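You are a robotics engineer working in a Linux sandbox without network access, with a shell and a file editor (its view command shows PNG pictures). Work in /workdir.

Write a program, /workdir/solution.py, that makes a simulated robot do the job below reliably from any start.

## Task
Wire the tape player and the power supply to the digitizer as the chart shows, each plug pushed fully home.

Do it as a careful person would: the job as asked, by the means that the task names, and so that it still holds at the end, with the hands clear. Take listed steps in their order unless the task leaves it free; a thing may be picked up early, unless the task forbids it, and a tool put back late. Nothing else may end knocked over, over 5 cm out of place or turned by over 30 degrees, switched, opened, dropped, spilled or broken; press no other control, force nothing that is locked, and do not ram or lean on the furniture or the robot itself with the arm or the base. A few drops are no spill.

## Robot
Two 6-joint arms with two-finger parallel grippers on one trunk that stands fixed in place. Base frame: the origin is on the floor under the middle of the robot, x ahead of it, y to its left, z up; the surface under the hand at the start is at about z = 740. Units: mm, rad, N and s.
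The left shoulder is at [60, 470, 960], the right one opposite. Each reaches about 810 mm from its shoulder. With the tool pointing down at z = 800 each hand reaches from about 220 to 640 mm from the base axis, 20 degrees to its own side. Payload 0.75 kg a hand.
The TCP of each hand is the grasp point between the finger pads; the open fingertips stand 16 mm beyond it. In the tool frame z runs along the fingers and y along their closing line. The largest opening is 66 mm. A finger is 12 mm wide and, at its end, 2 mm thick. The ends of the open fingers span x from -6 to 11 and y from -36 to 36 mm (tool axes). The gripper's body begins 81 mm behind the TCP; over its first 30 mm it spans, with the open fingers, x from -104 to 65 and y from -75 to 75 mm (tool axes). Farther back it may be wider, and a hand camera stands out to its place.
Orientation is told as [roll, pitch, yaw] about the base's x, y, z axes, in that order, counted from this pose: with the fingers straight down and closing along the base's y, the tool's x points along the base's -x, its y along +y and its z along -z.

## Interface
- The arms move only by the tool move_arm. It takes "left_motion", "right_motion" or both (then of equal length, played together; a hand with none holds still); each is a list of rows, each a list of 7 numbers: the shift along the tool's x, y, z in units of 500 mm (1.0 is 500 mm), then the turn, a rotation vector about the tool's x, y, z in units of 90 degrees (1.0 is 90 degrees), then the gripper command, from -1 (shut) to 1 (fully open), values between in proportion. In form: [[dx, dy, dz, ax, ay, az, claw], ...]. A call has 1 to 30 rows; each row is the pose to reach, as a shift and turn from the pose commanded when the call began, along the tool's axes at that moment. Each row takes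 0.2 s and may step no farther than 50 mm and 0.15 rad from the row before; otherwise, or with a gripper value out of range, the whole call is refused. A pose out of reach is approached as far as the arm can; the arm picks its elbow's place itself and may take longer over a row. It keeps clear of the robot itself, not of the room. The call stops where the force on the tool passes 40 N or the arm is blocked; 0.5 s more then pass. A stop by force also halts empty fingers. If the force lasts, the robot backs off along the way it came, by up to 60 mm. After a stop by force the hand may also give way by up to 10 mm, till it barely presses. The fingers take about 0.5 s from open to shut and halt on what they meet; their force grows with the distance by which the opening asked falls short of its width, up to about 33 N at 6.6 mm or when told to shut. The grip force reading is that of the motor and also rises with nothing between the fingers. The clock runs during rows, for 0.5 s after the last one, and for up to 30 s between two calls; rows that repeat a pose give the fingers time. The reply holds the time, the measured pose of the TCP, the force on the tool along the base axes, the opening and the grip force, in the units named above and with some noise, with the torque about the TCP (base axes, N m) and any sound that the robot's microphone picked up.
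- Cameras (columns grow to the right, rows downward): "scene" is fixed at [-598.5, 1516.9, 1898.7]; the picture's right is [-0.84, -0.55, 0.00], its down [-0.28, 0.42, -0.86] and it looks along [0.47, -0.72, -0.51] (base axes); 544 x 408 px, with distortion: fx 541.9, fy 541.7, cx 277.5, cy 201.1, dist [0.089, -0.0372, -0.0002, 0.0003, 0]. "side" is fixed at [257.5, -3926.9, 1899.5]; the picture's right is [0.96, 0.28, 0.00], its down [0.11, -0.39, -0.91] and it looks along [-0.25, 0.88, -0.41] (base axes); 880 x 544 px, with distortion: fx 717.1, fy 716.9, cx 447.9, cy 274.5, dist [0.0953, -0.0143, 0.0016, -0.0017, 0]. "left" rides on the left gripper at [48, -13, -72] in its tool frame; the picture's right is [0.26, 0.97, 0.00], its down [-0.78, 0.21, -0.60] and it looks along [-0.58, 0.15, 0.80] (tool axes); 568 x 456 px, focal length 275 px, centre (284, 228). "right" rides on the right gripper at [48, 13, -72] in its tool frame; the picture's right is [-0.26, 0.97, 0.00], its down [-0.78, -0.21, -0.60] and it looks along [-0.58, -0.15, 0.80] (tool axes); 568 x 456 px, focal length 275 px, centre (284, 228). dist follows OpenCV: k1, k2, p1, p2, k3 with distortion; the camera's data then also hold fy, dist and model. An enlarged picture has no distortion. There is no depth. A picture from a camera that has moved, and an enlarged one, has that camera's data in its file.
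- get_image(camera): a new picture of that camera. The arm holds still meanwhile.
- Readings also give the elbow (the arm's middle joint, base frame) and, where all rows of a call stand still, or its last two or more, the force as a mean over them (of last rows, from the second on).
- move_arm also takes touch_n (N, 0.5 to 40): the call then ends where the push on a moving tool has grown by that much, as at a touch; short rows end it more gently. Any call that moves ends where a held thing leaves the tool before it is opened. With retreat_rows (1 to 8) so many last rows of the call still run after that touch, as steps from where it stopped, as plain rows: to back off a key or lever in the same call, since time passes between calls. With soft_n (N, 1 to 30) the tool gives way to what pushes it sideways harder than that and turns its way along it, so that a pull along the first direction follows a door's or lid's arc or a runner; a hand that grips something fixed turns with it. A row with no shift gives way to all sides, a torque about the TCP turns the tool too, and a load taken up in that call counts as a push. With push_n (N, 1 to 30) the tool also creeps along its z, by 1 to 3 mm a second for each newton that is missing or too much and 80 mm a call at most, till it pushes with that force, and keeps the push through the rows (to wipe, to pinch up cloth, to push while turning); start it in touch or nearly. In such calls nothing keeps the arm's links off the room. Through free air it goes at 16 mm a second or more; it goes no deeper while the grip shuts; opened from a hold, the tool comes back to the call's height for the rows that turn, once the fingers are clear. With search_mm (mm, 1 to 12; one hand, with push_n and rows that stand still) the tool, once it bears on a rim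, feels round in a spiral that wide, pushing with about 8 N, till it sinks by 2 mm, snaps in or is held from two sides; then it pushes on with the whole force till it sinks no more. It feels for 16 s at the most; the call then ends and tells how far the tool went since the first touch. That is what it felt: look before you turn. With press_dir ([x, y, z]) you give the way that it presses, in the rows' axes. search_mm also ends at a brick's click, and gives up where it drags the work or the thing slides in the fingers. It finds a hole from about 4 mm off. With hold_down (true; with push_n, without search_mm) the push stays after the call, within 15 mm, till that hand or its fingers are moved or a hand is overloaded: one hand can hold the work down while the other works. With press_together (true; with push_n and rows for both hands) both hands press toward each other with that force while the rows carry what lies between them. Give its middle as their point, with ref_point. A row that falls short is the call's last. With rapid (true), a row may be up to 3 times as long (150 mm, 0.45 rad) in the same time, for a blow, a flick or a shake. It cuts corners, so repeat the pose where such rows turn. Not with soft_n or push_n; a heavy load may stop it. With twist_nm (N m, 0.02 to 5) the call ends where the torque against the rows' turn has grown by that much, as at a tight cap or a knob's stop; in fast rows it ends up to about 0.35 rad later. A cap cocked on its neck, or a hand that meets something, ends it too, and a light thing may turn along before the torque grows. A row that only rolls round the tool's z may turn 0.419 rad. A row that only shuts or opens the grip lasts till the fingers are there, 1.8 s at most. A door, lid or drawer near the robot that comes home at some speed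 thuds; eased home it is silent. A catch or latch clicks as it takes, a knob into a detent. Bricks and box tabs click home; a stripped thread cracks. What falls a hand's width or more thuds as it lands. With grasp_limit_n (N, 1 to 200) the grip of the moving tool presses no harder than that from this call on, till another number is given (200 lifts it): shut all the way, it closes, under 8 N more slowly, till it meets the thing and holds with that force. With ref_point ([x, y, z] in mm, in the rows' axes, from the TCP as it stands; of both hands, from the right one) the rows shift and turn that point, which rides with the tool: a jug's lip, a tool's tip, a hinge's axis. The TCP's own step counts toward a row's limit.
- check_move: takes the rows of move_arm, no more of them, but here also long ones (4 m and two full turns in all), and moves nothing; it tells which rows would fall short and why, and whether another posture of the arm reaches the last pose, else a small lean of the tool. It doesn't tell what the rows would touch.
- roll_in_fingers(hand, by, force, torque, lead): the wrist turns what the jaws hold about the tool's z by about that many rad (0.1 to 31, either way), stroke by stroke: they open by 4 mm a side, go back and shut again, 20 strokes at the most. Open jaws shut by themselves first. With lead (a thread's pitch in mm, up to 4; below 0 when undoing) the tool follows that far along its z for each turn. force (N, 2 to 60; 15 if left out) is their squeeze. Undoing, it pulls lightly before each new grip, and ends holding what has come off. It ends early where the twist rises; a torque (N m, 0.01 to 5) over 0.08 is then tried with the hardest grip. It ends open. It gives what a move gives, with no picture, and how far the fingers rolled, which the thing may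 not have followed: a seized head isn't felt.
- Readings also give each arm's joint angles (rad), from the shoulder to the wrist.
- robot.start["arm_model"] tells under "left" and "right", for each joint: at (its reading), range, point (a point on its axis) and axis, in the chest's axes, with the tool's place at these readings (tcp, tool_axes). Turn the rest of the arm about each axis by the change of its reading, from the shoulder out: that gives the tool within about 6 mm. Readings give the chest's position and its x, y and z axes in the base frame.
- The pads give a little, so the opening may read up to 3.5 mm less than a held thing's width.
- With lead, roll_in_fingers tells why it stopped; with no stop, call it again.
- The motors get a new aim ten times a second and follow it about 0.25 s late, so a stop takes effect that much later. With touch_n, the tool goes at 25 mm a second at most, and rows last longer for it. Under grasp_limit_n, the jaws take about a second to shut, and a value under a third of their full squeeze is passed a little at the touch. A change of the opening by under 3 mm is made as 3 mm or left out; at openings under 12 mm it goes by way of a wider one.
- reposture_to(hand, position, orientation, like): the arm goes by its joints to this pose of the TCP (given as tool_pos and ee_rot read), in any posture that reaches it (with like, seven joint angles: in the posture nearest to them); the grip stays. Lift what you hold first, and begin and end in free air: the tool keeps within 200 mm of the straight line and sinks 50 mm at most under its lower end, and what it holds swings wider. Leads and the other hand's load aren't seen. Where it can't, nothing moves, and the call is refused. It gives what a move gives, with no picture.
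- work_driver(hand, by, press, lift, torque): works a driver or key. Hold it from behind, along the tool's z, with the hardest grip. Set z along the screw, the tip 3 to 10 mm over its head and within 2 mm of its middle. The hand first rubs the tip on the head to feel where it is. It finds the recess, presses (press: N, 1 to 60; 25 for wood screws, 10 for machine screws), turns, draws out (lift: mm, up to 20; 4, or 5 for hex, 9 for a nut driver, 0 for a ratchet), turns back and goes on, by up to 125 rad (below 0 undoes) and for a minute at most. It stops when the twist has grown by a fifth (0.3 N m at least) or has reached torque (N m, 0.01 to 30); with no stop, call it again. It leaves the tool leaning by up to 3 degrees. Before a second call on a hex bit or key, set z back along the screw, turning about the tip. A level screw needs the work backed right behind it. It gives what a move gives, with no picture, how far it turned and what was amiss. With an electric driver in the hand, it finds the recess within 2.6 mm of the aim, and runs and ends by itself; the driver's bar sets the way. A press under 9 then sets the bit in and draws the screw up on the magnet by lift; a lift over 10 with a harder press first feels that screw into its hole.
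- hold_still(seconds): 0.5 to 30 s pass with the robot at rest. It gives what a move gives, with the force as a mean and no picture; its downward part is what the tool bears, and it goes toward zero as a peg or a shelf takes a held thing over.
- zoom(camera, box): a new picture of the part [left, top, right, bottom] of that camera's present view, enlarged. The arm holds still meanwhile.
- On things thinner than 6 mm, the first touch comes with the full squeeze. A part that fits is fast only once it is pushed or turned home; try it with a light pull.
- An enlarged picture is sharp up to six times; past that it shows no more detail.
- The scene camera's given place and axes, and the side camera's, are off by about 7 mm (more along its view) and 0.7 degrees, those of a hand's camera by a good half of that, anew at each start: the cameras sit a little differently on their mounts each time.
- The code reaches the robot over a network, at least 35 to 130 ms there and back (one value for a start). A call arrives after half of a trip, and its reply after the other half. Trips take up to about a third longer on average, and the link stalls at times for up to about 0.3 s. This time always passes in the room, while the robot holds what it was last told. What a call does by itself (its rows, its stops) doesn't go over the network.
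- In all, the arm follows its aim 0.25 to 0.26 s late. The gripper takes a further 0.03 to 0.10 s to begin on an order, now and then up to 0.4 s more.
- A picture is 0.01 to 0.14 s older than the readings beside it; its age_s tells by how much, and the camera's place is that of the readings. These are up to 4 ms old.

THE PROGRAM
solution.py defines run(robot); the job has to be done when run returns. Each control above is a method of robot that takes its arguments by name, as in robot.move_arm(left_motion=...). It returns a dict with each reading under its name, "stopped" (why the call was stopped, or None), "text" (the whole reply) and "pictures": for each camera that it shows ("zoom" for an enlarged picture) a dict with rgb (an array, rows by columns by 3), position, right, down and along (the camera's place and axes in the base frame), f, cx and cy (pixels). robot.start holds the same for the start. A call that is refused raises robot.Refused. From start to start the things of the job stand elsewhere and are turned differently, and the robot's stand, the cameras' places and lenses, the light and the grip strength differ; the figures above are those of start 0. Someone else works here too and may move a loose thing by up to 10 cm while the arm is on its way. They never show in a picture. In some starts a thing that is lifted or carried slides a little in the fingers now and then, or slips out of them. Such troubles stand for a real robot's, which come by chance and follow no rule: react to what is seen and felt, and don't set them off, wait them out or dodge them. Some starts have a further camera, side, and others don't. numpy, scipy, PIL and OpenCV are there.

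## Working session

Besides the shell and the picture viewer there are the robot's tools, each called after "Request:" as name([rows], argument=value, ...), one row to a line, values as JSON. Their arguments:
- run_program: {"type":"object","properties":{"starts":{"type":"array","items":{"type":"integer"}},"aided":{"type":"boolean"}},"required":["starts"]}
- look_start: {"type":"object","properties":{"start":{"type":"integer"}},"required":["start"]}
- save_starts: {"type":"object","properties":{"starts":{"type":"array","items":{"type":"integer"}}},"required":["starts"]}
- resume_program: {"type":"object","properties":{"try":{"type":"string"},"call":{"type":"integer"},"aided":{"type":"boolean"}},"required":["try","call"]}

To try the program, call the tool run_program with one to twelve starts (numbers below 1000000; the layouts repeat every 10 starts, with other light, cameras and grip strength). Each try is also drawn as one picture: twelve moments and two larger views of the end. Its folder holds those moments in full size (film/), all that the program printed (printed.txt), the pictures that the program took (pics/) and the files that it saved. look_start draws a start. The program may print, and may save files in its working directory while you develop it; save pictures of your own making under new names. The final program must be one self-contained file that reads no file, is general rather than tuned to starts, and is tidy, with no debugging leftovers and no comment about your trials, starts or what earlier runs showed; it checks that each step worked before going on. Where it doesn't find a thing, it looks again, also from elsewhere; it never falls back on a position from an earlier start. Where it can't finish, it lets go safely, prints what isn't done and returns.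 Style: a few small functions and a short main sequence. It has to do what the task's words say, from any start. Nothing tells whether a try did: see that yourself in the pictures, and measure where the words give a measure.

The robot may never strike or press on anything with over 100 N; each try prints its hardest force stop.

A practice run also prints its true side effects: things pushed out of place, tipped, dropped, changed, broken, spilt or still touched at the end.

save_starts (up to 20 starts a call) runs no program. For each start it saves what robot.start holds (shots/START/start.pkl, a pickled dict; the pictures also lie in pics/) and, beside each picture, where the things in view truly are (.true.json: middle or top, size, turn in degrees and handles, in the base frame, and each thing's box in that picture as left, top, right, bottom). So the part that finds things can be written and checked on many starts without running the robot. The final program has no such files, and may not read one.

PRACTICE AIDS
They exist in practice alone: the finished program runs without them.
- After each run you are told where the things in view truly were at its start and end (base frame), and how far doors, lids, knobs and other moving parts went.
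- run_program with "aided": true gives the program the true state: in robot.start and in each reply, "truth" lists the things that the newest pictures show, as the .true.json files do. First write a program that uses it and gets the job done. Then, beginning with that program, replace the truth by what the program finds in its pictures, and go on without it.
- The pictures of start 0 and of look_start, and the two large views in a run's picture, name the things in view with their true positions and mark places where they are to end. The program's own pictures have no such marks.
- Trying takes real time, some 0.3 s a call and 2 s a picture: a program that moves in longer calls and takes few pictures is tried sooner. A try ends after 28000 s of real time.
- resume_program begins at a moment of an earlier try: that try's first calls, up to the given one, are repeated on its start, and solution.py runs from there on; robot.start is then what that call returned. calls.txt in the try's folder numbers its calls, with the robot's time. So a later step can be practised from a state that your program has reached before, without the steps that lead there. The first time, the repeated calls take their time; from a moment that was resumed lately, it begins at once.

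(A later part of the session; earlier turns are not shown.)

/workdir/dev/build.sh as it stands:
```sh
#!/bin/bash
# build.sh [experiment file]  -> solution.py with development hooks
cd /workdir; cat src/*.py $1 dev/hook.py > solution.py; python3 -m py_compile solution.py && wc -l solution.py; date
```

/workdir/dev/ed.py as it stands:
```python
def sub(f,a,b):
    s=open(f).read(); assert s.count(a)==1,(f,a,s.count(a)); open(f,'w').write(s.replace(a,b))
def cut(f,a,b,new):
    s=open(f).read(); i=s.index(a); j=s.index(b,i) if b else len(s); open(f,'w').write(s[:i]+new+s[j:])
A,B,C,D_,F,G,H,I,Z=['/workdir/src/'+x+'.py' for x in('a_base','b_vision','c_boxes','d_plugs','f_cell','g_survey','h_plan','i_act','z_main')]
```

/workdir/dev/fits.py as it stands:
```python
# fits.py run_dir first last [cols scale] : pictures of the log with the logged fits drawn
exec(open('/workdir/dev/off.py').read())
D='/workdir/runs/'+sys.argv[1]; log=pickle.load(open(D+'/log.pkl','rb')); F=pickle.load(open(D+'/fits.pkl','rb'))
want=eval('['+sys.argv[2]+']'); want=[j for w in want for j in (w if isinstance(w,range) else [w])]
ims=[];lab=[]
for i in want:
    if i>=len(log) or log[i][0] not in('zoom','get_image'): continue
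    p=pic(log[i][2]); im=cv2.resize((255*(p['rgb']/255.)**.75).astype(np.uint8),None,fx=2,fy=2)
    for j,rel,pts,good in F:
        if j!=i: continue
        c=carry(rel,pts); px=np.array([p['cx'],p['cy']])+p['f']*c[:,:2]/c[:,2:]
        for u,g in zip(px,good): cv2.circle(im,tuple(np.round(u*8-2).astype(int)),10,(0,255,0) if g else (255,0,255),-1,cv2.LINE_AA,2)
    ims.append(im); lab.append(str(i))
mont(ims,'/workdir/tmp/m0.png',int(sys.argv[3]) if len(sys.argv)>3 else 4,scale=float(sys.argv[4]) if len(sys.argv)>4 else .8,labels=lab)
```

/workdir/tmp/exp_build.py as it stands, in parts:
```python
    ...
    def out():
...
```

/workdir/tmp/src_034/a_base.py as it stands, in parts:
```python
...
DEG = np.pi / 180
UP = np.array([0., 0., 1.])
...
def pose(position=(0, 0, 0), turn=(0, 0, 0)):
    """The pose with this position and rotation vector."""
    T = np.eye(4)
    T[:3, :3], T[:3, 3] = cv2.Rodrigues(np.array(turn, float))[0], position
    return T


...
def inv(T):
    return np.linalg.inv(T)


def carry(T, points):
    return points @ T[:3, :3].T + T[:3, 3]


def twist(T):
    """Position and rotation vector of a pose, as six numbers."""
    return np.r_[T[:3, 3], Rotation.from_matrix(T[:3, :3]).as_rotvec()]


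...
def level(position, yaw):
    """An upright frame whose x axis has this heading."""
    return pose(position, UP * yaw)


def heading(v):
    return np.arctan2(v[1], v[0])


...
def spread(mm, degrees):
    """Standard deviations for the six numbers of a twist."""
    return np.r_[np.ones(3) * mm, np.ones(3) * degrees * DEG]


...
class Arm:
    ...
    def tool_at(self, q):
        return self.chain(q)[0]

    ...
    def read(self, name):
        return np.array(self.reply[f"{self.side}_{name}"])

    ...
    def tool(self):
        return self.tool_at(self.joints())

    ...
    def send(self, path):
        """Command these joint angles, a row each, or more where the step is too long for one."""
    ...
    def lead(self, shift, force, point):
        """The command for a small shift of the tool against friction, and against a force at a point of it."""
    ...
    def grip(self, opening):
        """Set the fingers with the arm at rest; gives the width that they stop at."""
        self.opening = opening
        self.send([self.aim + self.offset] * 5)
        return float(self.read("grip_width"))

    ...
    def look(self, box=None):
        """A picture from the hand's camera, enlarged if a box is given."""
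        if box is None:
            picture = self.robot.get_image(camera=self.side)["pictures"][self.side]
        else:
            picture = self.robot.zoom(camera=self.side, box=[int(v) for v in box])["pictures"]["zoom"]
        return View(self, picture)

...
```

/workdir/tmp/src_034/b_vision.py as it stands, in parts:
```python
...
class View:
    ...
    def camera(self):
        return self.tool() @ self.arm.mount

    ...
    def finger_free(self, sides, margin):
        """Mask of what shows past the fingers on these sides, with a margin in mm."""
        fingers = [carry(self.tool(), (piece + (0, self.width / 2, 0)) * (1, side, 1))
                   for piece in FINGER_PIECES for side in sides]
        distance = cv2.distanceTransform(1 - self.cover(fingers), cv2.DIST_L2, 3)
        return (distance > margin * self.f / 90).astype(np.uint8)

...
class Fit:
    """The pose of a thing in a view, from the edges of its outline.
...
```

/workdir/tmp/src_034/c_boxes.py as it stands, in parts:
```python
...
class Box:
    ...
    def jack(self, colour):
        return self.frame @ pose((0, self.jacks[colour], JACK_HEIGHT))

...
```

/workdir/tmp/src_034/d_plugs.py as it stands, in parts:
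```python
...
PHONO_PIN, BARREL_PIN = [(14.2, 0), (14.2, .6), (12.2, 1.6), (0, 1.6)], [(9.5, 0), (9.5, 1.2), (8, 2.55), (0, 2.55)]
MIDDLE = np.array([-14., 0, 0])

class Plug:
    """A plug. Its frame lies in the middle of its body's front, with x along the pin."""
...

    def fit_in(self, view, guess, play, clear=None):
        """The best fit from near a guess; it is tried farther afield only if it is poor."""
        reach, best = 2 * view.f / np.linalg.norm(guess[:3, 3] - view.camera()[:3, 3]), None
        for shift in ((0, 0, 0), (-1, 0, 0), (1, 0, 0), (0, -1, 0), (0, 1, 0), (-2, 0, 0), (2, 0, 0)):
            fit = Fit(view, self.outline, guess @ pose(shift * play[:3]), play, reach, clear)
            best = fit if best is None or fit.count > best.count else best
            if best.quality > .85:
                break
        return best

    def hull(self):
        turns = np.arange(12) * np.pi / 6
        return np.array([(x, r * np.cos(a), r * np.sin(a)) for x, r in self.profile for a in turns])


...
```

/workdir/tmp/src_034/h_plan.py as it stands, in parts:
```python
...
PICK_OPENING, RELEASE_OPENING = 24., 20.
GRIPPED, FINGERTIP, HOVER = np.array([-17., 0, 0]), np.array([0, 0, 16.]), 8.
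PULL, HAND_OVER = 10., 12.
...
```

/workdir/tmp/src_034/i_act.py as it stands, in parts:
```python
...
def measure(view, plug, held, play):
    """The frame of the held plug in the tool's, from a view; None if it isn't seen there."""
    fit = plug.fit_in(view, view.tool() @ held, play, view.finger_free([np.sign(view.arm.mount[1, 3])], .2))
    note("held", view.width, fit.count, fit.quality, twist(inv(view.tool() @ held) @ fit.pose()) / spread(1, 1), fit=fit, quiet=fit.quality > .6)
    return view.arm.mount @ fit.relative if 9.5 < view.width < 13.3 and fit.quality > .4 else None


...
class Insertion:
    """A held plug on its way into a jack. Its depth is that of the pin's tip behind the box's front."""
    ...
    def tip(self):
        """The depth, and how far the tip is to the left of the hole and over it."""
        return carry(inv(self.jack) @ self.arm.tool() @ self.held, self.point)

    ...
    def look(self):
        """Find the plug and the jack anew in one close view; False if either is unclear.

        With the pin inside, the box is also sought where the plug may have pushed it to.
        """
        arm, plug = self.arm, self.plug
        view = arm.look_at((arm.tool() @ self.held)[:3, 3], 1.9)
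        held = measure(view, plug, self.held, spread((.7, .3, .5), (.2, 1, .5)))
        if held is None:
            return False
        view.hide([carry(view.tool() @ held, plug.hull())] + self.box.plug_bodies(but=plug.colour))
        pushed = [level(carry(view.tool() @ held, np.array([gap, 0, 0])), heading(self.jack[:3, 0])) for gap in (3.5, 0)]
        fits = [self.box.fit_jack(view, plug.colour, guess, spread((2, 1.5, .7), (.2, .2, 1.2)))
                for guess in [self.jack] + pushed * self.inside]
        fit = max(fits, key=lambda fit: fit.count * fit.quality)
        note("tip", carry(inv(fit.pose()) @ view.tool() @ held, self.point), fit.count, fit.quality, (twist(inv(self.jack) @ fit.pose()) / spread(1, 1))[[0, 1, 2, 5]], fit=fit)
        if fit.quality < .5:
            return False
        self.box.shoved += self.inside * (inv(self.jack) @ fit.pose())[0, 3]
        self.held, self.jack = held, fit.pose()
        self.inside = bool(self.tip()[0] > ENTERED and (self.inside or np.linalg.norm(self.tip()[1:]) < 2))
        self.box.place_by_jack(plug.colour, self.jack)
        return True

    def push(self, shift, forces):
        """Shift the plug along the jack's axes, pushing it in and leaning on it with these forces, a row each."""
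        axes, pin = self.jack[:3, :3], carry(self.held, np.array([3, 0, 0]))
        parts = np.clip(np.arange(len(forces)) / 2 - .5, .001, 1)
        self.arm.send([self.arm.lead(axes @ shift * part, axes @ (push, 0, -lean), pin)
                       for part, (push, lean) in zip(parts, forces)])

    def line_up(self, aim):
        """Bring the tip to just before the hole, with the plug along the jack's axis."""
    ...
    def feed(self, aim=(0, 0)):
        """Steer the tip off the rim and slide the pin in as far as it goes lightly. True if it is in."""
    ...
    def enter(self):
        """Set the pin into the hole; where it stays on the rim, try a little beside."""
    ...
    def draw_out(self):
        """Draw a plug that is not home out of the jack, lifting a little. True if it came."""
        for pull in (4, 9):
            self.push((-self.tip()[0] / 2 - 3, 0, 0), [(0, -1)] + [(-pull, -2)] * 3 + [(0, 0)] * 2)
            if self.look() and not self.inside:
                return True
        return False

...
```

```bash
cd /workdir && cat dev/resume.py; cat dev/x5.py | head -70; grep -n "def draw_back" -A22 runs/032_start8/solution.py; awk -F'[][]' '$2>=176 && $2<=200' runs/034_start28/notes.txt | cut -c1-150; sed -n 186,200p runs/034_start28/calls.txt | cut -c1-150
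```

```text
"resume.py RUN i exp.py : solution.py that restores the state at call i (a picture) and runs experiment(cell, arm, held)"
import sys,pickle,base64,glob,zlib,os
D,i,exp=f'/workdir/runs/{sys.argv[1]}',int(sys.argv[2]),sys.argv[3]
log=pickle.load(open(D+'/log.pkl','rb')); fits=[f for f in pickle.load(open(D+'/fits.pkl','rb')) if f[0]==i]
start={k:v for k,v in log[0][2].items() if k not in('truth','text')}
start['pictures']={n:{k:v for k,v in p.items() if k!='rgb'} for n,p in start['pictures'].items()}
last={k:v for k,v in [e[2] for e in log[:i+1] if 'left_tool_pos' in e[2]][-1].items() if k not in('truth','pictures')}
rows={s:[e[1][s+'_motion'][-1][6] for e in log[:i+1] if s+'_motion' in e[1]] for s in('left','right')}
st=dict(log[i][3],start=start,last=last,side=log[i][1].get('camera'),rel=fits[0][1] if fits else None,open=[(r[-1]+1)*33 if r else 66 for r in rows.values()])
blob=base64.b64encode(zlib.compress(pickle.dumps(st))).decode()
open('/workdir/tmp/exp_build.py','w').write(open(exp).read()+f'''

def run(robot):
    import pickle, base64, zlib
    st = pickle.loads(zlib.decompress(base64.b64decode("{blob}")))
    robot.start = st["start"]; _LOG[0] = ("start", {{}}, st["start"])
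    cell = Cell(robot)
    for k, (a, (o, m, aim), w) in enumerate(zip(cell.arms, st["arms"], st["open"])):
        a.offset, a.mount, a.stand, a.aim, a.reply, a.opening = o, m, st["stand"], aim, st["last"], round(w)
        if "sag" in st: a.sag = st["sag"][k]
    for b, f, fl in zip(cell.boxes, st["boxes"], st["filled"]): b.frame, b.filled = f, set(fl)
    cell.table = st["table"]
    for c, f, cr in st["plugs"]: cell.plugs.append(Plug(c, f)); cell.plugs[-1].crowded, cell.plugs[-1].covered = cr
    arm = cell.arms[st["side"] == "right"]
    experiment(cell, arm, None if st["rel"] is None else arm.mount @ st["rel"])
''')
os.system('/workdir/dev/build.sh /workdir/tmp/exp_build.py')
def run(robot):
    cell = Cell(robot); L, R = cell.arms
    for arm in cell.arms: cell.park(arm)
    cell.travel(L, L.solve(aimed(L, np.array([350, -150, 1100.]), 330, -90 * DEG, 72 * DEG)))
    R.opening = 13
    for yaw in (0, 45, 90, -90):
        cell.travel(R, R.solve(hand((350, -150, 1000), yaw * DEG)))
        L.reply = R.reply
        L.look((100, 0, 468, 295))
1529:    def draw_back(self, distance):
1530-        """Pull at the plug, lifting a little, so that a light box that clings to it comes back this far."""
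1531-        goal = self.tip()[0] - distance
1532-        for pull in range(3, 14, 2):
1533-            if self.tip()[0] < goal + 2:
1534-                break
1535-            self.push((goal - self.tip()[0], 0, 0), [(0, 0)] + [(-pull, -2)] * 3 + [(0, 0)] * 2)
1536-        note("back", distance, pull)
1537-
1538-    def go_home(self, leans):
1539-        """Push in strokes, harder while nothing gives, till the plug is heard to snap or seen to be home.
1540-
1541-        Leaning on the plug keeps a light box from sliding; if it slides all the same, it is drawn back.
1542-        """
1543-        push, heard = FIRST_PUSH, len(self.arm.heard)
1544-        for lean in leans:
1545-            shoved, forward = self.box.shoved, max(1, self.plug.pin - 3.5 - self.tip()[0])
1546-            self.push((forward, 0, 0), [(2, 0), (4, lean / 2), (7, lean), (4 + push / 2, lean), (push, lean),
1547-                                        (push, lean), (6, lean / 2), (4, 0), (4, 0)])
1548-            note("push", push, lean, self.tip()[0], self.tip()[1:])
1549-            seen = self.look(inside=True)
1550-            if "snap" in self.arm.heard[heard:] or seen and self.tip()[0] > self.plug.pin - 1:
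1551-                return True
[176] descended 1.51 [ 0.9 -2.1 -0. ]
[182] find digitizer 160 0.96 0.6 [ 0.6 0.4 -0.2 -0.1 -0.1 -0.2]
[182] roll 0.0
[185] tip [-11.1 1.9 -0.4] 53 0.91 [-0.3 0.1 0.3 -0. ]
[190] tip [-2.9 0.3 0.7] 56 0.9 [-0. 0.2 -0. 0.1]
[192] tip [2.9 0.3 0.1] 56 0.92 [ 0. -0.1 0.1 -0. ]
[194] tip [ 4.8 0.2 -0.1] 53 0.9 [-0. -0.3 -0.3 0. ]
[195] push 17.0 2.5 11.43 [-0.9 -2.2]
[196] held 11.6 41 0.56 [ 0.1 -0.3 0.1 0. -1.3 -0.9]
[196] tip [ 7.1 0.1 -2.1] 53 0.87 [ 4.4 -1.6 0.1 1.1]
[198] tip [-1.8 0.2 -1.2] 55 0.98 [ 0.1 0. -0.1 0. ]
[199] tip [-1.7 -0. -1.1] 55 0.96 [0. 0.1 0. 0. ]
186 330.7 s move_arm
187 332.3 s move_arm
188 334.0 s move_arm
189 335.2 s move_arm
190 335.3 s zoom
191 337.1 s move_arm
192 337.2 s zoom
193 339.0 s move_arm
194 339.1 s zoom
195 341.8 s move_arm
196 341.9 s zoom
197 343.9 s move_arm
198 344.0 s zoom
199 344.3 s zoom
200 345.9 s move_arm
```

```bash
cd /workdir && cat > tmp/e1.py <<'E'
def show(ins, tag):
    R = inv(ins.jack) @ ins.arm.tool() @ ins.held
    print(tag, ins.tip(), "angles", np.degrees(R[1:3, 0]), "box", (twist(inv(ins.jack0) @ ins.jack) / spread(1, 1))[[0, 1, 5]], ins.arm.heard[-30:])

def blow(ins, shift, forces):
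    axes, pin = ins.jack[:3, :3], carry(ins.held, np.array([3, 0, 0]))
    ins.arm.send([ins.arm.lead(axes @ (s, 0, 0), axes @ (push, 0, -lean), pin) for s, push, lean in forces])

def experiment(cell, arm, held):
    box = cell.digitizer; ins = Insertion(arm, Plug("black", None), held, box, 0); ins.inside = True
    ins.look(); ins.jack0 = ins.jack; show(ins, "start")
    print("stiffness", [np.round(twist(inv(arm.tool_at(arm.lead(ins.jack[:3, 0] * .01, ins.jack[:3, 0] * 0, UP))) @ arm.tool_at(arm.lead(ins.jack[:3, 0] * .01, ins.jack[:3, 0] * 10, UP))) / spread(1, 1), 1)])
    for P in (20, 30, 40):
        try:
            blow(ins, 0, [(.01, 0, 0), (6, P, 0), (6, 0, 0), (6, 0, 0), (6, 0, 0)])
        except Trouble as t: print(t)
        print("  arm", ins.tip(), arm.read("force")); ins.look(); show(ins, f"blow {P}")
        if "snap" in arm.heard: return
        ins.draw_out(); ins.line_up((0, 0)); ins.push((3 - ins.tip()[0], *-ins.tip()[1:]), [(0, 0)] * 2 + [(2, 0)] * 3); ins.look(); show(ins, "again")
E
python3 dev/resume.py 034_start28 192 tmp/e1.py
```

```text
1905 solution.py
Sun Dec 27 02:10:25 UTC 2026
```

Request:
resume_program(try="034_start28", call=192)

```text
start 28: the program ran to its end; ended at 374 s after 46 calls; force stops 0; side effects: vt black lead a is still touched; vt yellow lead is still touched; picture: runs/035_start28/film.png
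truly, at the start (base frame, mm): yellow lead middle [447.0, -150.0, 743.0]; yellow plug middle [570.0, 25.0, 746.0], turned -35.0 degrees; yellow plug middle [323.0, -325.0, 746.0], turned 144.0 degrees; white lead middle [449.0, 35.0, 744.0]; white plug middle [588.0, 235.0, 746.0], turned -36.0 degrees; white plug middle [300.0, -156.0, 746.0], turned 136.0 degrees; red lead middle [409.0, -26.0, 743.0]; red plug middle [588.0, 179.0, 746.0], turned 157.0 degrees; red plug middle [205.0, -219.0, 746.0], turned -40.0 degrees; black lead middle [384.0, -175.0, 743.0]; black plug middle [508.0, -29.0, 746.0], turned 137.0 degrees; black plug middle [260.0, -321.0, 746.0], turned 129.0 degrees; digitizer middle [492.0, -325.0, 777.0], turned -141.0 degrees; power supply middle [349.0, -464.0, 777.0], turned -134.0 degrees
truly, at the end (base frame, mm): yellow lead middle [366.0, -232.0, 782.0]; yellow plug middle [377.0, -337.0, 763.0], turned -70.0 degrees; yellow plug middle [497.0, -234.0, 785.0], turned -138.0 degrees; white lead middle [449.0, 36.0, 744.0]; white plug middle [588.0, 235.0, 747.0], turned -36.0 degrees; white plug middle [300.0, -157.0, 746.0], turned 139.0 degrees; red lead middle [408.0, -26.0, 743.0]; red plug middle [588.0, 180.0, 747.0], turned 117.0 degrees; red plug middle [204.0, -218.0, 747.0], turned 139.0 degrees; black lead middle [269.0, -242.0, 755.0]; black plug middle [374.0, -308.0, 786.0], turned -116.0 degrees; black plug middle [235.0, -361.0, 747.0], turned -159.0 degrees; digitizer middle [508.0, -345.0, 777.0], turned -132.0 degrees; power supply middle [349.0, -464.0, 777.0], turned -134.0 degrees; wiring chart middle [573.0, -569.0, 882.0], turned -134.0 degrees; tape player middle [771.0, -120.0, 785.0], turned -139.0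 degrees
start [2.8 0.3 0.1] angles [-0.2  0.9] box [-0.  0.  0.] 
stiffness [array([-10.9,  -0.7,   4. ,   0.4,  -1. ,   0.3])]
  arm [ 8.5  0.1 -0.3] [ 0.7  4.3 -0.7]
blow 20 [ 6.5 -0.  -0.4] angles [-1.9  0.8] box [ 1.9 -0.9  0.6] 
again [ 2.5 -0.1 -0.2] angles [0.5 0.2] box [ 1.8 -0.6  0.6] 
  arm [10.2 -1.3 -0.4] [-0.3  1.3 -0.5]
blow 30 [10.2 -1.3 -0.4] angles [0.4 0.6] box [ 1.8 -0.6  0.6] 
again [5.6 1.7 1.4] angles [0.4 0.7] box [ 1.8 -0.6  0.6] 
  arm [14.2 -0.3  1. ] [ 0.1 -0.7 -1.5]
blow 40 [14.2 -0.3  1. ] angles [0.4 1.1] box [ 1.8 -0.6  0.6] 
again [ 5.7 -2.4  1. ] angles [0.  1.2] box [ 1.8 -0.6  0.6]
```

```bash
cd /workdir && cut -c1-130 runs/035_start28/notes.txt; python3 dev/fits.py 035_start28 "range(0,46)" 6 .5
```

```text
[1] tip [2.8 0.3 0.1] 58 0.95 [-0.1 -0.1 0.4 -0.1]
[3] tip [ 6.5 -0. -0.4] 55 0.87 [ 1.9 -0.9 -0.1 0.6]
[5] tip [-0.3 0.3 -0.4] 57 0.93 [ 0. 0.2 -0.1 -0. ]
[6] tip [-0.3 0.3 -0.4] 57 0.93 [-0. -0. -0.1 0. ]
[11] tip [-3.7 1.1 0.9] 55 0.89 [0.1 0. 0.1 0.1]
[14] tip [-3.2 -0.3 -0.6] 47 0.87 [ 0. 0. 0.2 -0.2]
[16] tip [ 2.5 -0.1 -0.2] 52 0.91 [-0.1 0. -0.1 0.1]
[18] tip [10.7 -1.4 0.2] 23 0.39 [-0.6 -0.1 -0.3 0.3]
[20] tip [ 0.8 -2.5 0.7] 21 0.37 [-1. 0.4 -0.5 0.1]
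[22] tip [-3.2 -3.6 0. ] 19 0.34 [-1.2 1.3 0.1 -0.3]
[23] tip [-3.4 -3.7 0.1] 20 0.36 [-1.2 1.3 0.1 -0.4]
[24] tip [-2.6 -2.9 0.8] 18 0.31 [-2. 0.6 -0.7 -0.3]
[25] tip [-3.3 -2.9 1.1] 21 0.36 [-1.3 0.6 -1. -0.7]
[26] tip [-2.9 -2.8 0.9] 21 0.36 [-1.6 0.6 -0.8 -0.9]
[27] tip [-3.3 -3. 1.1] 19 0.32 [-1.4 0.7 -0.9 -0.8]
[28] tip [-3.1 -2.9 1.1] 22 0.37 [-1.6 0.6 -0.9 -0.4]
[29] tip [-3.3 -2.8 1.2] 22 0.37 [-1.5 0.6 -0.9 -0.4]
[31] tip [6.6 0.7 2.4] 21 0.31 [-0.9 0.8 -0.9 -0.1]
[33] tip [14.2 -1.5 3.2] 12 0.22 [-0.6 0.5 -0.5 0.1]
[35] tip [ 0.9 -0.6 2.7] 13 0.22 [ 0.7 -0.8 0.1 0.8]
[37] tip [-4.7 -0.4 2.6] 10 0.18 [-0.7 -2.7 0.1 0.1]
[38] tip [-4.8 -0.3 2.7] 13 0.22 [-0.5 -2.9 -0. 0.2]
[39] tip [-4.6 -0.3 2.5] 11 0.19 [-0.7 -2.8 0.1 0.2]
[40] tip [-4.5 -0.2 2.4] 14 0.23 [-1.1 -2.8 0.1 0.2]
[41] tip [-4.2 -0.2 2.6] 13 0.22 [-1.1 -2.8 0.1 0.1]
[42] tip [-4.3 -0.3 2.7] 13 0.22 [-1.1 -2.8 0. 0.1]
[43] tip [-4.1 -0.3 2.6] 14 0.24 [-1.2 -2.8 0. 0.1]
[44] tip [-4.4 -0.2 2.4] 13 0.22 [-1.2 -2.8 0. 0. ]
[46] tip [ 3.4 -3.2 2.2] 12 0.23 [1.8 0.3 0.4 0.5]
cpu 7 s, 29 pictures
```

View /workdir/tmp/m0.png

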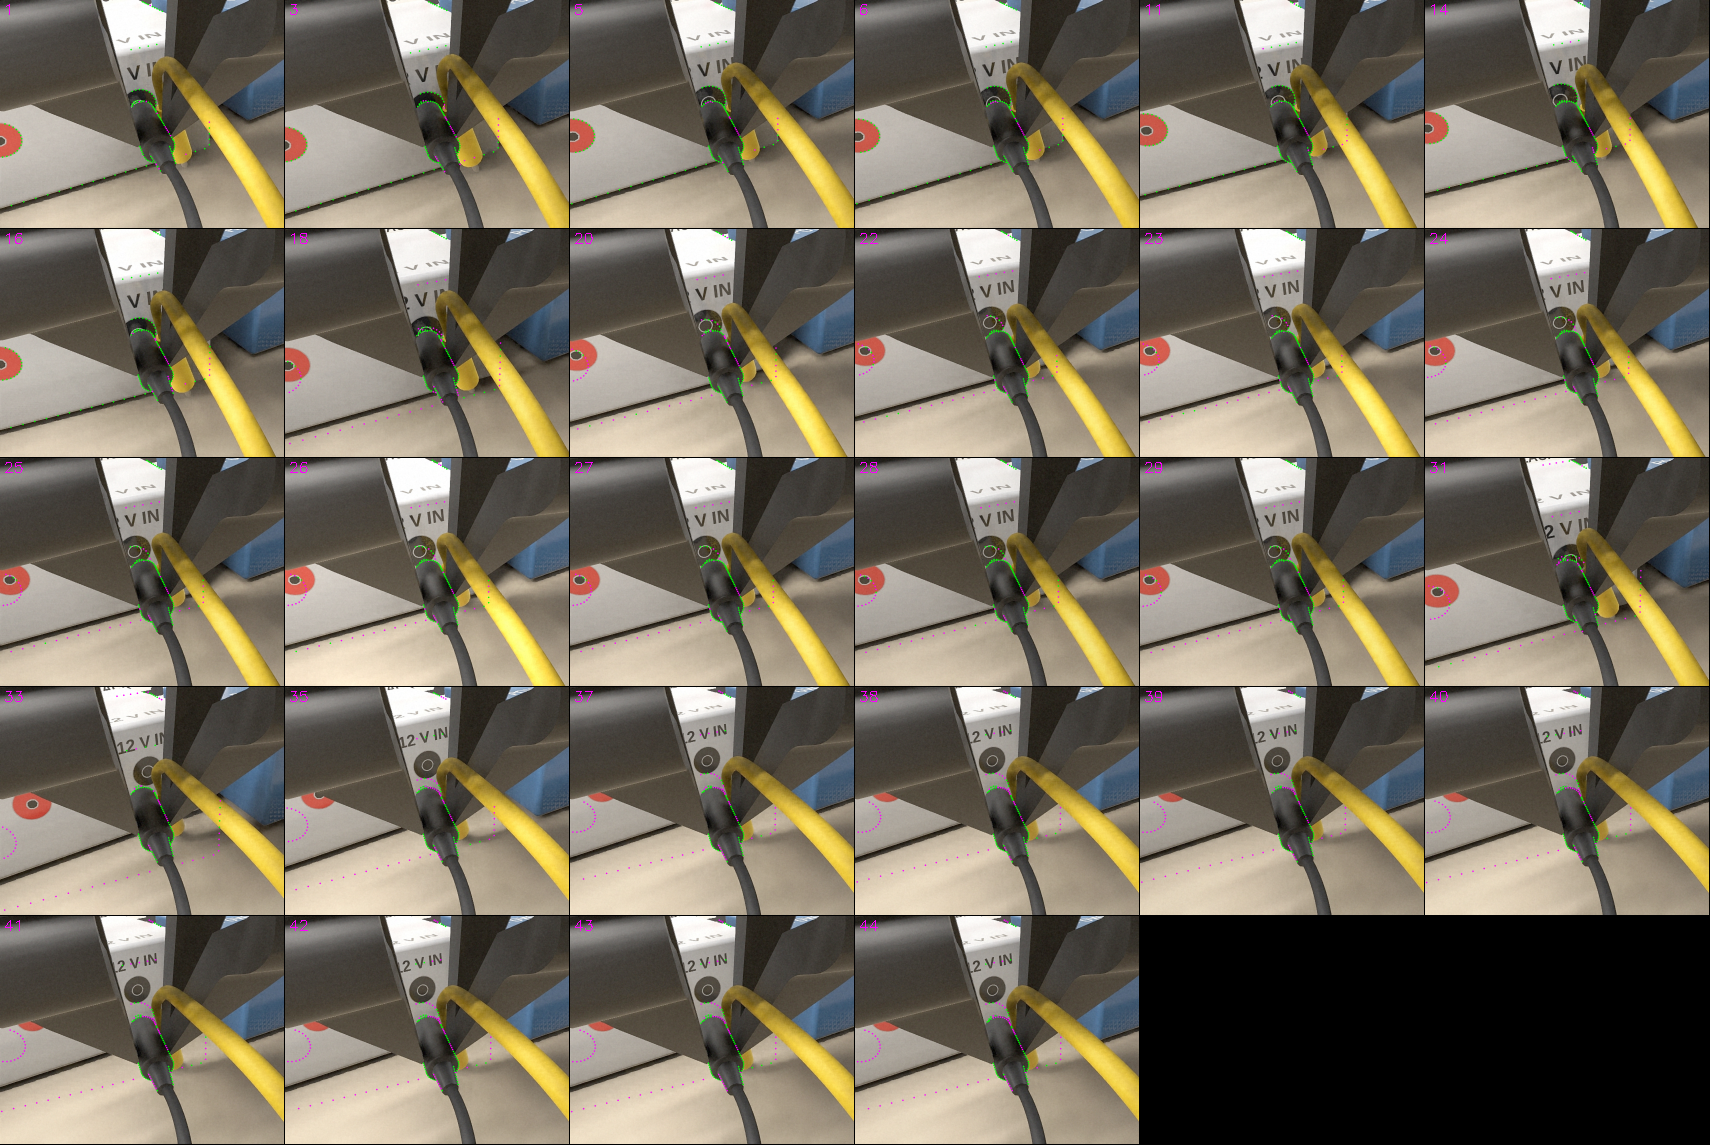

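```bash
cd /workdir && for d in runs/02[0-9]_* runs/03[0-4]_*; do [ -f $d/notes.txt ] && python3 dev/nn.py $d 2>/dev/null | grep -E "JOB black" | grep -E "p[0-9]+d" | sed -E 's/\|\[[0-9]+\] (pick|descended)[^|]*\|//g; s/\[[0-9]+\] JOB black \[[^]]*\]//' | cut -c1-260 | sed "s|^|${d:5} |"; done
```

```text
020_start0  right 24 power supply  find roll-10 -13.2 -3.0 3.1 p4d7:3.7 p6d7:3.9 p8d7:4.9 p10d7:5.7 p12d7:6.2 p14d7:6.6 SNAP p16d7:10.8
020_start0  right 16 digitizer  find roll0 -12.5 -2.5 2.9 p4d7:3.8 p6d7:4.5 p8d7:5.1 p10d7:5.2 p12d7:5.8 p14d7:6.0 p16d7:6.4 SNAP p18d7:10.4
020_start1  right 24 digitizer find roll-10 -12.8 -2.7 3.8 p4d7:4.4 p8d7:5.8 p10d7:6.2 p12d7:6.9 SNAP p14d7:10.8
020_start1  right 42 power supply find roll0 -13.8 -3.5 1.7 -4.8 -3.0 1.7 -6.0 -3.3 1.2 -4.2 -2.0 3.7 p4d7:3.3 p6d7:3.6 p8d7:5.5 p10d7:5.9 p12d7:6.1 p14d7:6.7 p16d7:8.6 8.7 9.3
020_start2  right 33 digitizer  find(165,0.89,0.6,d=6,-2) roll0 -12.7 -3.1 2.6 p4d7:4.3 p8d7:5.0 p10d7:6.5 p12d7:9.9(-1,-3) 7.3<3> p12d9:8.5(-0,-8) h0.5 11.5(-1,-5) |[510] trouble in hand the black plug did not go into the digitizer| |[510] laying down [297.2 -88.7 746.2
020_start2  right 24 power supply  find roll0 -13.1 -3.7 3.5 p4d7:3.5 p6d7:4.5 p8d7:5.3 p10d7:5.9 p12d7:6.4 p14d7:6.4 p16d7:6.6(-0,-2) p18d7:8.6(-1,-3) 6.7(-0,-1)<2> p18d9:7.6(-0,-4) p20d9:15.1(-3,-4) 6.0(-0,-2)<9> |[569] trouble in hand the black plug did not go into th
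020_start2  right 16 digitizer find roll0 -12.2 -2.8 2.3 p4d7:3.0 p6d7:4.2 p8d7:4.5 p10d7:5.5 p12d7:6.0 p14d7:10.1(-2,-3) 5.9(-0,-1)<4> p14d9:10.2(-1,-3) 5.2<4> p14d11:8.8(-2,-3) 5.1<3> h0.6 4.9<4> |[626] trouble in hand the black plug did not go into the digitizer| |[62
020_start2  right 24 digitizer find roll0 -12.8 -2.3 3.7 p4d7:4.2 p6d7:4.2 p8d7:5.4 p10d7:6.3 p12d7:10.3(-0,-2) 6.9<3> p12d9:7.5(-0,-4) h0.6 6.9(-1,-4) |[675] trouble in hand the black plug did not go into the digitizer| |[675] laying down [ 297.2 -187.2 746.2] -32.84| |
020_start2  right 24 digitizer find roll0 -12.8 -3.1 2.0 -6.4 -2.8(0,1) 1.7 -6.3 -3.4(0,-2) 2.4 p4d7:3.0 p6d7:4.1 p8d7:5.6 p10d7:6.3 p12d7:8.9(-1,-2) 6.4<2> p12d9:6.8(-0,-5) 6.8(-1,-4) |[742] trouble in hand the black plug did not go into the digitizer| |[742] laying dow
020_start2  right 24 digitizer find roll0 -12.8 -3.2 2.4 p4d7:3.1 p6d7:3.0 p8d7:4.9 p10d7:5.5 p12d7:8.0(-0,-2) p12d7:11.4(-1,-3) 5.6<5> p12d9:6.3(0,-4) h0.6 5.5(-1,-4) |[791] trouble in hand the black plug did not go into the digitizer| |[791] laying down [ 277.8 -206.9 
020_start2  right 24 digitizer  find roll0 -12.0 -2.9 3.9 p4d7:4.6 p8d7:6.3 p10d7:6.9(-0,-3) p12d7:9.8(-1,-3) 6.6(-0,-2)<2> p12d9:9.7(-1,-4) 6.4(-1,-4)<3> |[838] trouble in hand the black plug did not go into the digitizer| |[838] laying down [ 297.2 -128.1 746.2] -30.14
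020_start2  right 24 power supply find roll0 -12.9 -2.7 3.8 p4d7:4.2 p6d7:4.4 p8d7:6.1 p10d7:6.6 p12d7:7.1 p14d7:7.4 SNAP p16d7:12.7
020_start3  right 24 power supply   find roll0 -16.0<2> -1.2 -3.0 2.0(2,0) -6.2 -3.1 3.0 p4d7:3.7 p6d7:4.3 p8d7:4.4 p10d7:5.8 p12d7:6.5 p14d7:7.4 SNAP p16d7:12.3
020_start5  right 16 digitizer find roll0 -12.8 -2.3 2.6 p4d7:3.4 p6d7:3.8 p8d7:5.2 p10d7:6.3 p12d7:7.1 SNAP p14d7:16.1(-2,-2)
020_start5  right 24 power supply find roll0 -12.1 -2.6 3.2 p4d7:3.6 p6d7:4.2 p8d7:4.5 p10d7:5.8 p12d7:6.4 p14d7:7.3 SNAP p16d7:11.4
020_start6  right 24 power supply find roll-10 -12.6 -2.5 3.3 p4d7:3.8 p6d7:4.2 p8d7:5.9 p10d7:6.5 p12d7:6.8 SNAP p14d7:10.9
020_start6  right 24 digitizer find roll-10 -14.5 -2.9 2.5 p4d7:4.5 p8d7:5.0 p10d7:5.2 p12d7:5.5 p14d7:5.7 p16d7:6.3 p18d7:8.3 SNAP p20d7:10.9
020_start7  right 24 power supply find roll-20 -15.5<2> -2.9 1.8 -4.0 h0.6 2.2 p4d7:2.7 p6d7:4.2 p8d7:4.3 p10d7:4.7 p12d7:5.0 p14d7:5.6 p16d7:5.9 SNAP p18d7:9.1
020_start7  right 16 digitizer find roll0 -13.8 -2.5 3.3 p4d7:3.4 p6d7:3.9 p8d7:4.6 p10d7:5.3 p12d7:5.6 p14d7:6.0 p16d7:6.3 p18d7:7.0(-1,-2) p20d7:11.1(-2,-2) h0.6 7.3<4> SNAP p20d9:10.2
020_start8  right 24 power supply  find roll-10 -13.5 -1.8 4.4 p8d7:6.2 p10d7:6.8 p12d7:7.8 SNAP p14d7:11.4
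020_start8  right 24 digitizer find roll0 -11.7 -2.6 3.0 p4d7:3.5 p6d7:3.7 p8d7:5.4 p10d7:7.0 p12d7:7.9 p14d7:8.5 6.6<2> SNAP p14d9:10.5
020_start9  right 24 power supply  find roll-20 -14.9 -3.0 3.1 p4d7:3.9 p6d7:4.4 p8d7:5.0 p10d7:5.1 p12d7:5.5 p14d7:5.9 p16d7:6.2 p18d7:6.4(-1,-2) p20d7:9.3(-2,-2) h0.5 6.1<3> p20d9:6.6 p22d9:12.4(-4,-2) h0.5 5.1<7> |[488] trouble in hand the black plug did not go into t
020_start9  right 24 digitizer find roll0 -13.1 -2.3 4.1 p4d7:4.2 p8d7:5.9 p10d7:6.4 p12d7:7.0 p14d7:7.7(-0,-3) p16d7:8.3(-1,-3) p18d7:15.4(-5,-3) h0.6 5.9<9> |[535] trouble in hand the black plug did not go into the digitizer| |[535] laying down [ 394.4 -167.5 748.9] 0.
020_start9  right 24 digitizer find roll0 -13.3 -2.4 3.4 p4d7:4.1 p6d7:4.7 p8d7:5.1 p10d7:6.0 p12d7:6.7 p14d7:8.4 p16d7:11.1 7.0<4> p16d9:8.8 7.1 p16d11:7.4(-0,-3) p18d11:9.7(-2,-4) 7.1(-1,-3)<2> 7.0(-1,-3) |[580] trouble in hand the black plug did not go into the digiti
020_start9  right 24 digitizer find roll0 -14.5 -2.7 3.6 p4d7:4.2 p6d7:4.0 p8d7:4.6 p10d7:5.6 p12d7:6.7 p14d7:7.6(-0,-2) p16d7:9.5(-2,-3) 6.1<3> p16d9:6.5 p18d9:8.8(-1,-3) h0.6 6.3(-1,-3)<3> p18d11:8.5(-2,-3) 6.6(-1,-4)<2> 6.5(-1,-4) |[630] trouble in hand the black plug
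020_start9  right 24 power supply find(77,0.88,0.08,d=-4,-0) roll-20 -12.1 -3.6 2.3 p4d7:2.8 p6d7:3.9 p8d7:4.3 p10d7:5.0 p12d7:5.0 p14d7:5.4 p16d7:5.8 SNAP p18d7:10.1
033_start8  right 16 power supply find roll-10 -15.0<4> -2.3 3.1 5.2 SNAP p17d2:10.2 10.2
033_start8  right 16 digitizer find roll0 -14.1 -3.3 2.6 4.6 SNAP p17d2:11.2 10.7
033_start9  right 24 power supply  find roll-20 -14.9 -2.8 2.0 4.0 4.9 SNAP p17d2:9.6 9.6
033_start9  right 24 digitizer find(125,0.8,0.6,d=-25,-26) find roll-10 -14.2 -2.7 2.9 5.1 STEADYl(1,-1,5;F16) p17:8.8 6.7<2> p20:11.6 7.0<4> p20d2:11.0 9.8
034_start20  right 24 power supply find roll-10 -13.9 -2.5 2.7 4.5 4.9 SNAP p17d2:9.7 10.4 |[361] TROUBLE the yellow lead can't be drawn clear|
034_start21  right 24 power supply find roll-10 -11.0 -2.6 3.0 4.6 SNAP p17d2:10.7 10.5
034_start22  right 24 power supply find roll0 -13.7 -3.9 3.4 4.5 5.7 SNAP p17d2:10.7 11.0 gap[tap r]0.9 gap[tap w]0.9 gap[tap y]1.0 |[630] gap: box unclear 62 0.63| find gap[dig y]0.5 gap[dig w]0.1 gap[dig r]-0.2 gap[dig b]-0.5 gap[pow b]-0.1
034_start23  left 42 digitizer find roll-10 -11.3 -3.5 -4.1 2.0 4.3 6.7 STEADYr(4,4,8;F24) p17d2:7.5 6.4 0.2(-2,-2) 0.1(-2,-1) -3.0 2.7 4.2 5.3 p20d2:6.8 7.2 0.5 1.2 h0.6 -3.2 3.9(1,1) 6.1 p23d1:7.3 7.5 -1.2(-2,1) -0.1(-2,1) -3.2 3.8(0,3) -6.4 -3.9 3.1(-0,2) h0.6 4.0 6.9 
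034_start23  right 24 power supply find roll0 -14.1 -2.8(-1,-2) -2.8 1.1(1,1) 1.2 1.8 3.0 4.6 |[545] swap| gap[pow b]-1.5q0.31 gap[pow b]-1.2q0.34 gap[pow b]4.8 |[555] AGAIN black power supply left| gap[pow b]5.4q0.3 gap[pow b]5.0q0.42 gap[pow b]3.8  4.2 4.7(1,-2) STEADYr
034_start23  right 24 power supply find roll0 -12.7 -3.9 1.6 2.8 4.2 4.9 |[1550] swap| |[1556] gap: box unclear 43 0.41| find(162,0.93,0.6,d=3,1) gap[pow b]5.3 |[1560] AGAIN black power supply left| gap[pow b]4.8 2.8 4.7 STEADYr(5,5,8;F25) p17d2:6.5 6.5 h0.6 -1.3(-2,1) -0
034_start24  right 16 power supply   find roll-10 -15.5 -2.1 2.9 4.8 p17d2:7.9(-0,-3) 6.2(-1,-2)<2> -1.6(-1,-2) -2.1(-1,-2) -4.0 2.4 4.2 5.1 SNAP p20d2:10.0 h0.5 9.7(-0,-2)
034_start25  right 50 power supply  find roll0 -11.4 -3.4 2.7 4.2 5.3 SNAP p17d2:11.1 10.7
034_start26  right 42 digitizer   h0.5 find roll-10 -12.6 -3.1 2.4 4.5 5.1 STEADYl(1,-1,3;F28) p20:10.0 6.8(1,2)<3> p20d2:10.2 7.5<2> 1.4 1.1 -3.5(-1,-2) -1.7(-0,2) -3.2 3.1 3.6 4.1 5.7 SNAP p23d1:10.9 10.2
034_start26  right 24 power supply find roll0 -11.9 -2.7 2.9 5.1 SNAP p17d2:11.2 10.6
034_start27  right 24 power supply find roll-20 -10.9 -1.6 4.5 5.8 p17d2:10.8 10.4
034_start28  right 24 digitizer  find roll0 -11.1 -2.9 2.9 4.8 p17d2:11.4(-1,-2) h0.6 7.1(0,-2)<4> -1.8 -1.7 -3.9 2.4 3.9 5.4 p17d4:15.7(-2,-3) h0.6 8.0<7> 6.5 -0.2<-2> 0.2 -2.9 1.6 4.7 p17d4:15.2(-3,-3) 6.0(-1,-1)<9> -2.3(-1,-2) -2.1(-1,-1) -4.0 2.8 4.0 5.0 p17d4:14.2(-3
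034_start28  right 16 digitizer   find roll-10 -16.1 -4.6 1.2(-0,-2) 1.3 3.3 4.7 p17d2:10.2 4.0<6> gap[dig b]4.8 |[614] AGAIN black digitizer right| gap[dig b]4.8 5.2 p17d2:13.4(-3,0) 5.2<8> gap[dig b]4.9 |[634] AGAIN black digitizer right| gap[dig b]4.9 4.9 p17d2:12.5(-3
034_start28  right 24 digitizer find roll-30 -12.8 -3.5 3.6 5.8 SNAP p17d2:14.4(-2,0) 9.5<5>
034_start28  right 42 power supply  find roll-10 -9.1 -2.5 4.0 6.1 SNAP p17d2:11.8 10.6
034_start29  right 24 power supply find roll-20 -13.0 -2.8 2.2 4.3 5.3 SNAP p17d2:10.1 10.0
```

```bash
cd /workdir && cat > tmp/p1.py <<'E'
exec(open('/workdir/dev/ed.py').read())
cut(D_,'    def fit_in(self','    def hull(self)','''    def fit_in(self, view, guess, play, clear=None, pivots=()):
        """The best fit from near a guess. If that is poor, the plug is also tried shifted, and pivoted in a grip."""
        reach, best = 2 * view.f / np.linalg.norm(guess[:3, 3] - view.camera()[:3, 3]), None
        steps = [(pose((x, y, 0) * play[:3]), 1) for x, y in ((0, 0), (-1, 0), (1, 0), (0, -1), (0, 1), (-2, 0), (2, 0))]
        steps += [(pose(GRIPPED, (0, pivot * DEG, 0)) @ pose(-GRIPPED), 1.12) for pivot in pivots]
        for step, gain in steps:
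            fit = Fit(view, self.outline, guess @ step, play, reach, clear)
            best = fit if best is None or fit.count > gain * best.count else best
            if best.quality > .85:
                break
        return best

''')
sub(D_,'MIDDLE = np.array([-14., 0, 0])','MIDDLE, GRIPPED = np.array([-14., 0, 0]), np.array([-17., 0, 0])')
sub(H,'GRIPPED, FINGERTIP, HOVER = np.array([-17., 0, 0]), np.array([0, 0, 16.]), 8.','FINGERTIP, HOVER = np.array([0, 0, 16.]), 8.')
sub(I,'''    fit = plug.fit_in(view, view.tool() @ held, play, view.finger_free([np.sign(view.arm.mount[1, 3])], .2))
''','''    clear = view.finger_free([np.sign(view.arm.mount[1, 3])], .2)
    fit = plug.fit_in(view, view.tool() @ held, play, clear, pivots=(-4, 4, -8, 8, -13))
''')
sub(I,'''        pushed = [level(carry(view.tool() @ held, np.array([gap, 0, 0])), heading(self.jack[:3, 0])) for gap in (3.5, 0)]
''','''        pushed = [level(carry(view.tool() @ held, np.array([gap, 0, 0])), heading(self.jack[:3, 0])) for gap in (8, 4, 0)]
''')
E
python3 tmp/p1.py; cat > tmp/e1.py <<'E'
def show(ins, tag):
    R = inv(ins.jack) @ ins.arm.tool() @ ins.held
    print(tag, ins.tip(), "angles", np.degrees(R[1:3, 0]), "box", (twist(inv(ins.jack0) @ ins.jack) / spread(1, 1))[[0, 1, 5]], "pivot", round(np.degrees(twist(inv(ins.held0) @ ins.held)[4]), 1), ins.arm.heard[-30:])

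def staged(ins, stages):
    "hold a command that is computed from the start, stage by stage; print what the encoders say"
    arm = ins.arm; axes, pin = ins.jack[:3, :3], carry(ins.held, np.array([3, 0, 0]))
    qs = [arm.lead(axes @ (s, 0, z), axes @ (push, 0, -lean), pin) for s, z, push, lean in stages]; out = []
    for q, st in zip(qs, stages):
        arm.send([q]); R = inv(ins.jack) @ arm.tool() @ ins.held
        out.append("%s:%.1f,%.1f,%.1f|%.1f" % (st[2:], *ins.tip(), np.degrees(R[2, 0])))
        if "snap" in arm.heard or ins.tip()[0] > 10.5: break
    print("  ", " ".join(out)); ins.push((.01, 0, 0), [(4, 0)] * 2)

def experiment(cell, arm, held):
    box = cell.digitizer; ins = Insertion(arm, Plug("black", None), held, box, 0); ins.inside = True
    ins.look(); ins.jack0, ins.held0 = ins.jack, ins.held
    for L in LEANS:
        ins.feed(); show(ins, "start")
        staged(ins, [(.5, 0, 2, 0), (1, 0, 4, L / 2), (1, 0, 6, L), (1.5, 0, 8, L), (2, 0, 10, L), (2, 0, 12, L), (2, 0, 14, L), (2, 0, 16, L), (2, 0, 18, L), (2, 0, 20, L)])
        ins.look(); show(ins, f"lean {L}")
        if "snap" in arm.heard: return
        ins.draw_out(); ins.enter()
LEANS = (0, 2, 4, 6)
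E
python3 dev/resume.py 034_start28 192 tmp/e1.py
```

```text
1913 solution.py
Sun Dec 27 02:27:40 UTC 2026
```

Request:
resume_program(try="034_start28", call=192)

```text
start 28: the program ran to its end; ended at 350 s after 15 calls; force stops 0; side effects: vt black lead a is still touched; vt yellow lead is still touched; picture: runs/036_start28/film.png
truly, at the start (base frame, mm): yellow lead middle [447.0, -150.0, 743.0]; yellow plug middle [570.0, 25.0, 746.0], turned -35.0 degrees; yellow plug middle [323.0, -325.0, 746.0], turned 144.0 degrees; white lead middle [449.0, 35.0, 744.0]; white plug middle [588.0, 235.0, 746.0], turned -36.0 degrees; white plug middle [300.0, -156.0, 746.0], turned 136.0 degrees; red lead middle [409.0, -26.0, 743.0]; red plug middle [588.0, 179.0, 746.0], turned 157.0 degrees; red plug middle [205.0, -219.0, 746.0], turned -40.0 degrees; black lead middle [384.0, -175.0, 743.0]; black plug middle [508.0, -29.0, 746.0], turned 137.0 degrees; black plug middle [260.0, -321.0, 746.0], turned 129.0 degrees; digitizer middle [492.0, -325.0, 777.0], turned -141.0 degrees; power supply middle [349.0, -464.0, 777.0], turned -134.0 degrees
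truly, at the end (base frame, mm): yellow lead middle [376.0, -217.0, 781.0]; yellow plug middle [372.0, -328.0, 765.0], turned -94.0 degrees; yellow plug middle [501.0, -217.0, 785.0], turned -147.0 degrees; white lead middle [449.0, 36.0, 744.0]; white plug middle [588.0, 235.0, 747.0], turned -36.0 degrees; white plug middle [300.0, -157.0, 746.0], turned 139.0 degrees; red lead middle [409.0, -26.0, 743.0]; red plug middle [588.0, 179.0, 746.0], turned 156.0 degrees; red plug middle [205.0, -219.0, 747.0], turned -6.0 degrees; black lead middle [273.0, -243.0, 761.0]; black plug middle [380.0, -311.0, 785.0], turned -139.0 degrees; black plug middle [235.0, -361.0, 747.0], turned -161.0 degrees; digitizer middle [494.0, -328.0, 777.0], turned -141.0 degrees; power supply middle [349.0, -464.0, 777.0], turned -134.0 degrees; wiring chart middle [573.0, -569.0, 882.0], turned -134.0 degrees; tape player middle [771.0, -120.0, 785.0], turned -139.0 degrees
start [ 5.1  0.2 -0.2] angles [-0.   1.2] box [-0.2 -0.1  0.1] pivot -0.4 
   (2, 0):5.3,0.2,-0.2|1.3 (4, 0.0):5.3,0.3,-0.5|1.3 (6, 0):5.4,0.4,-0.7|1.2 (8, 0):6.1,0.7,-1.0|1.1 (10, 0):6.6,0.6,-0.9|1.1 (12, 0):7.1,0.7,-0.7|1.1 (14, 0):9.6,0.3,-0.4|1.2 (16, 0):14.0,-0.3,0.0|1.4
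lean 0 [10.6  0.4 -0.4] angles [-1.2  1.8] box [ 3.4 -1.2  1. ] pivot -0.8 snap
```

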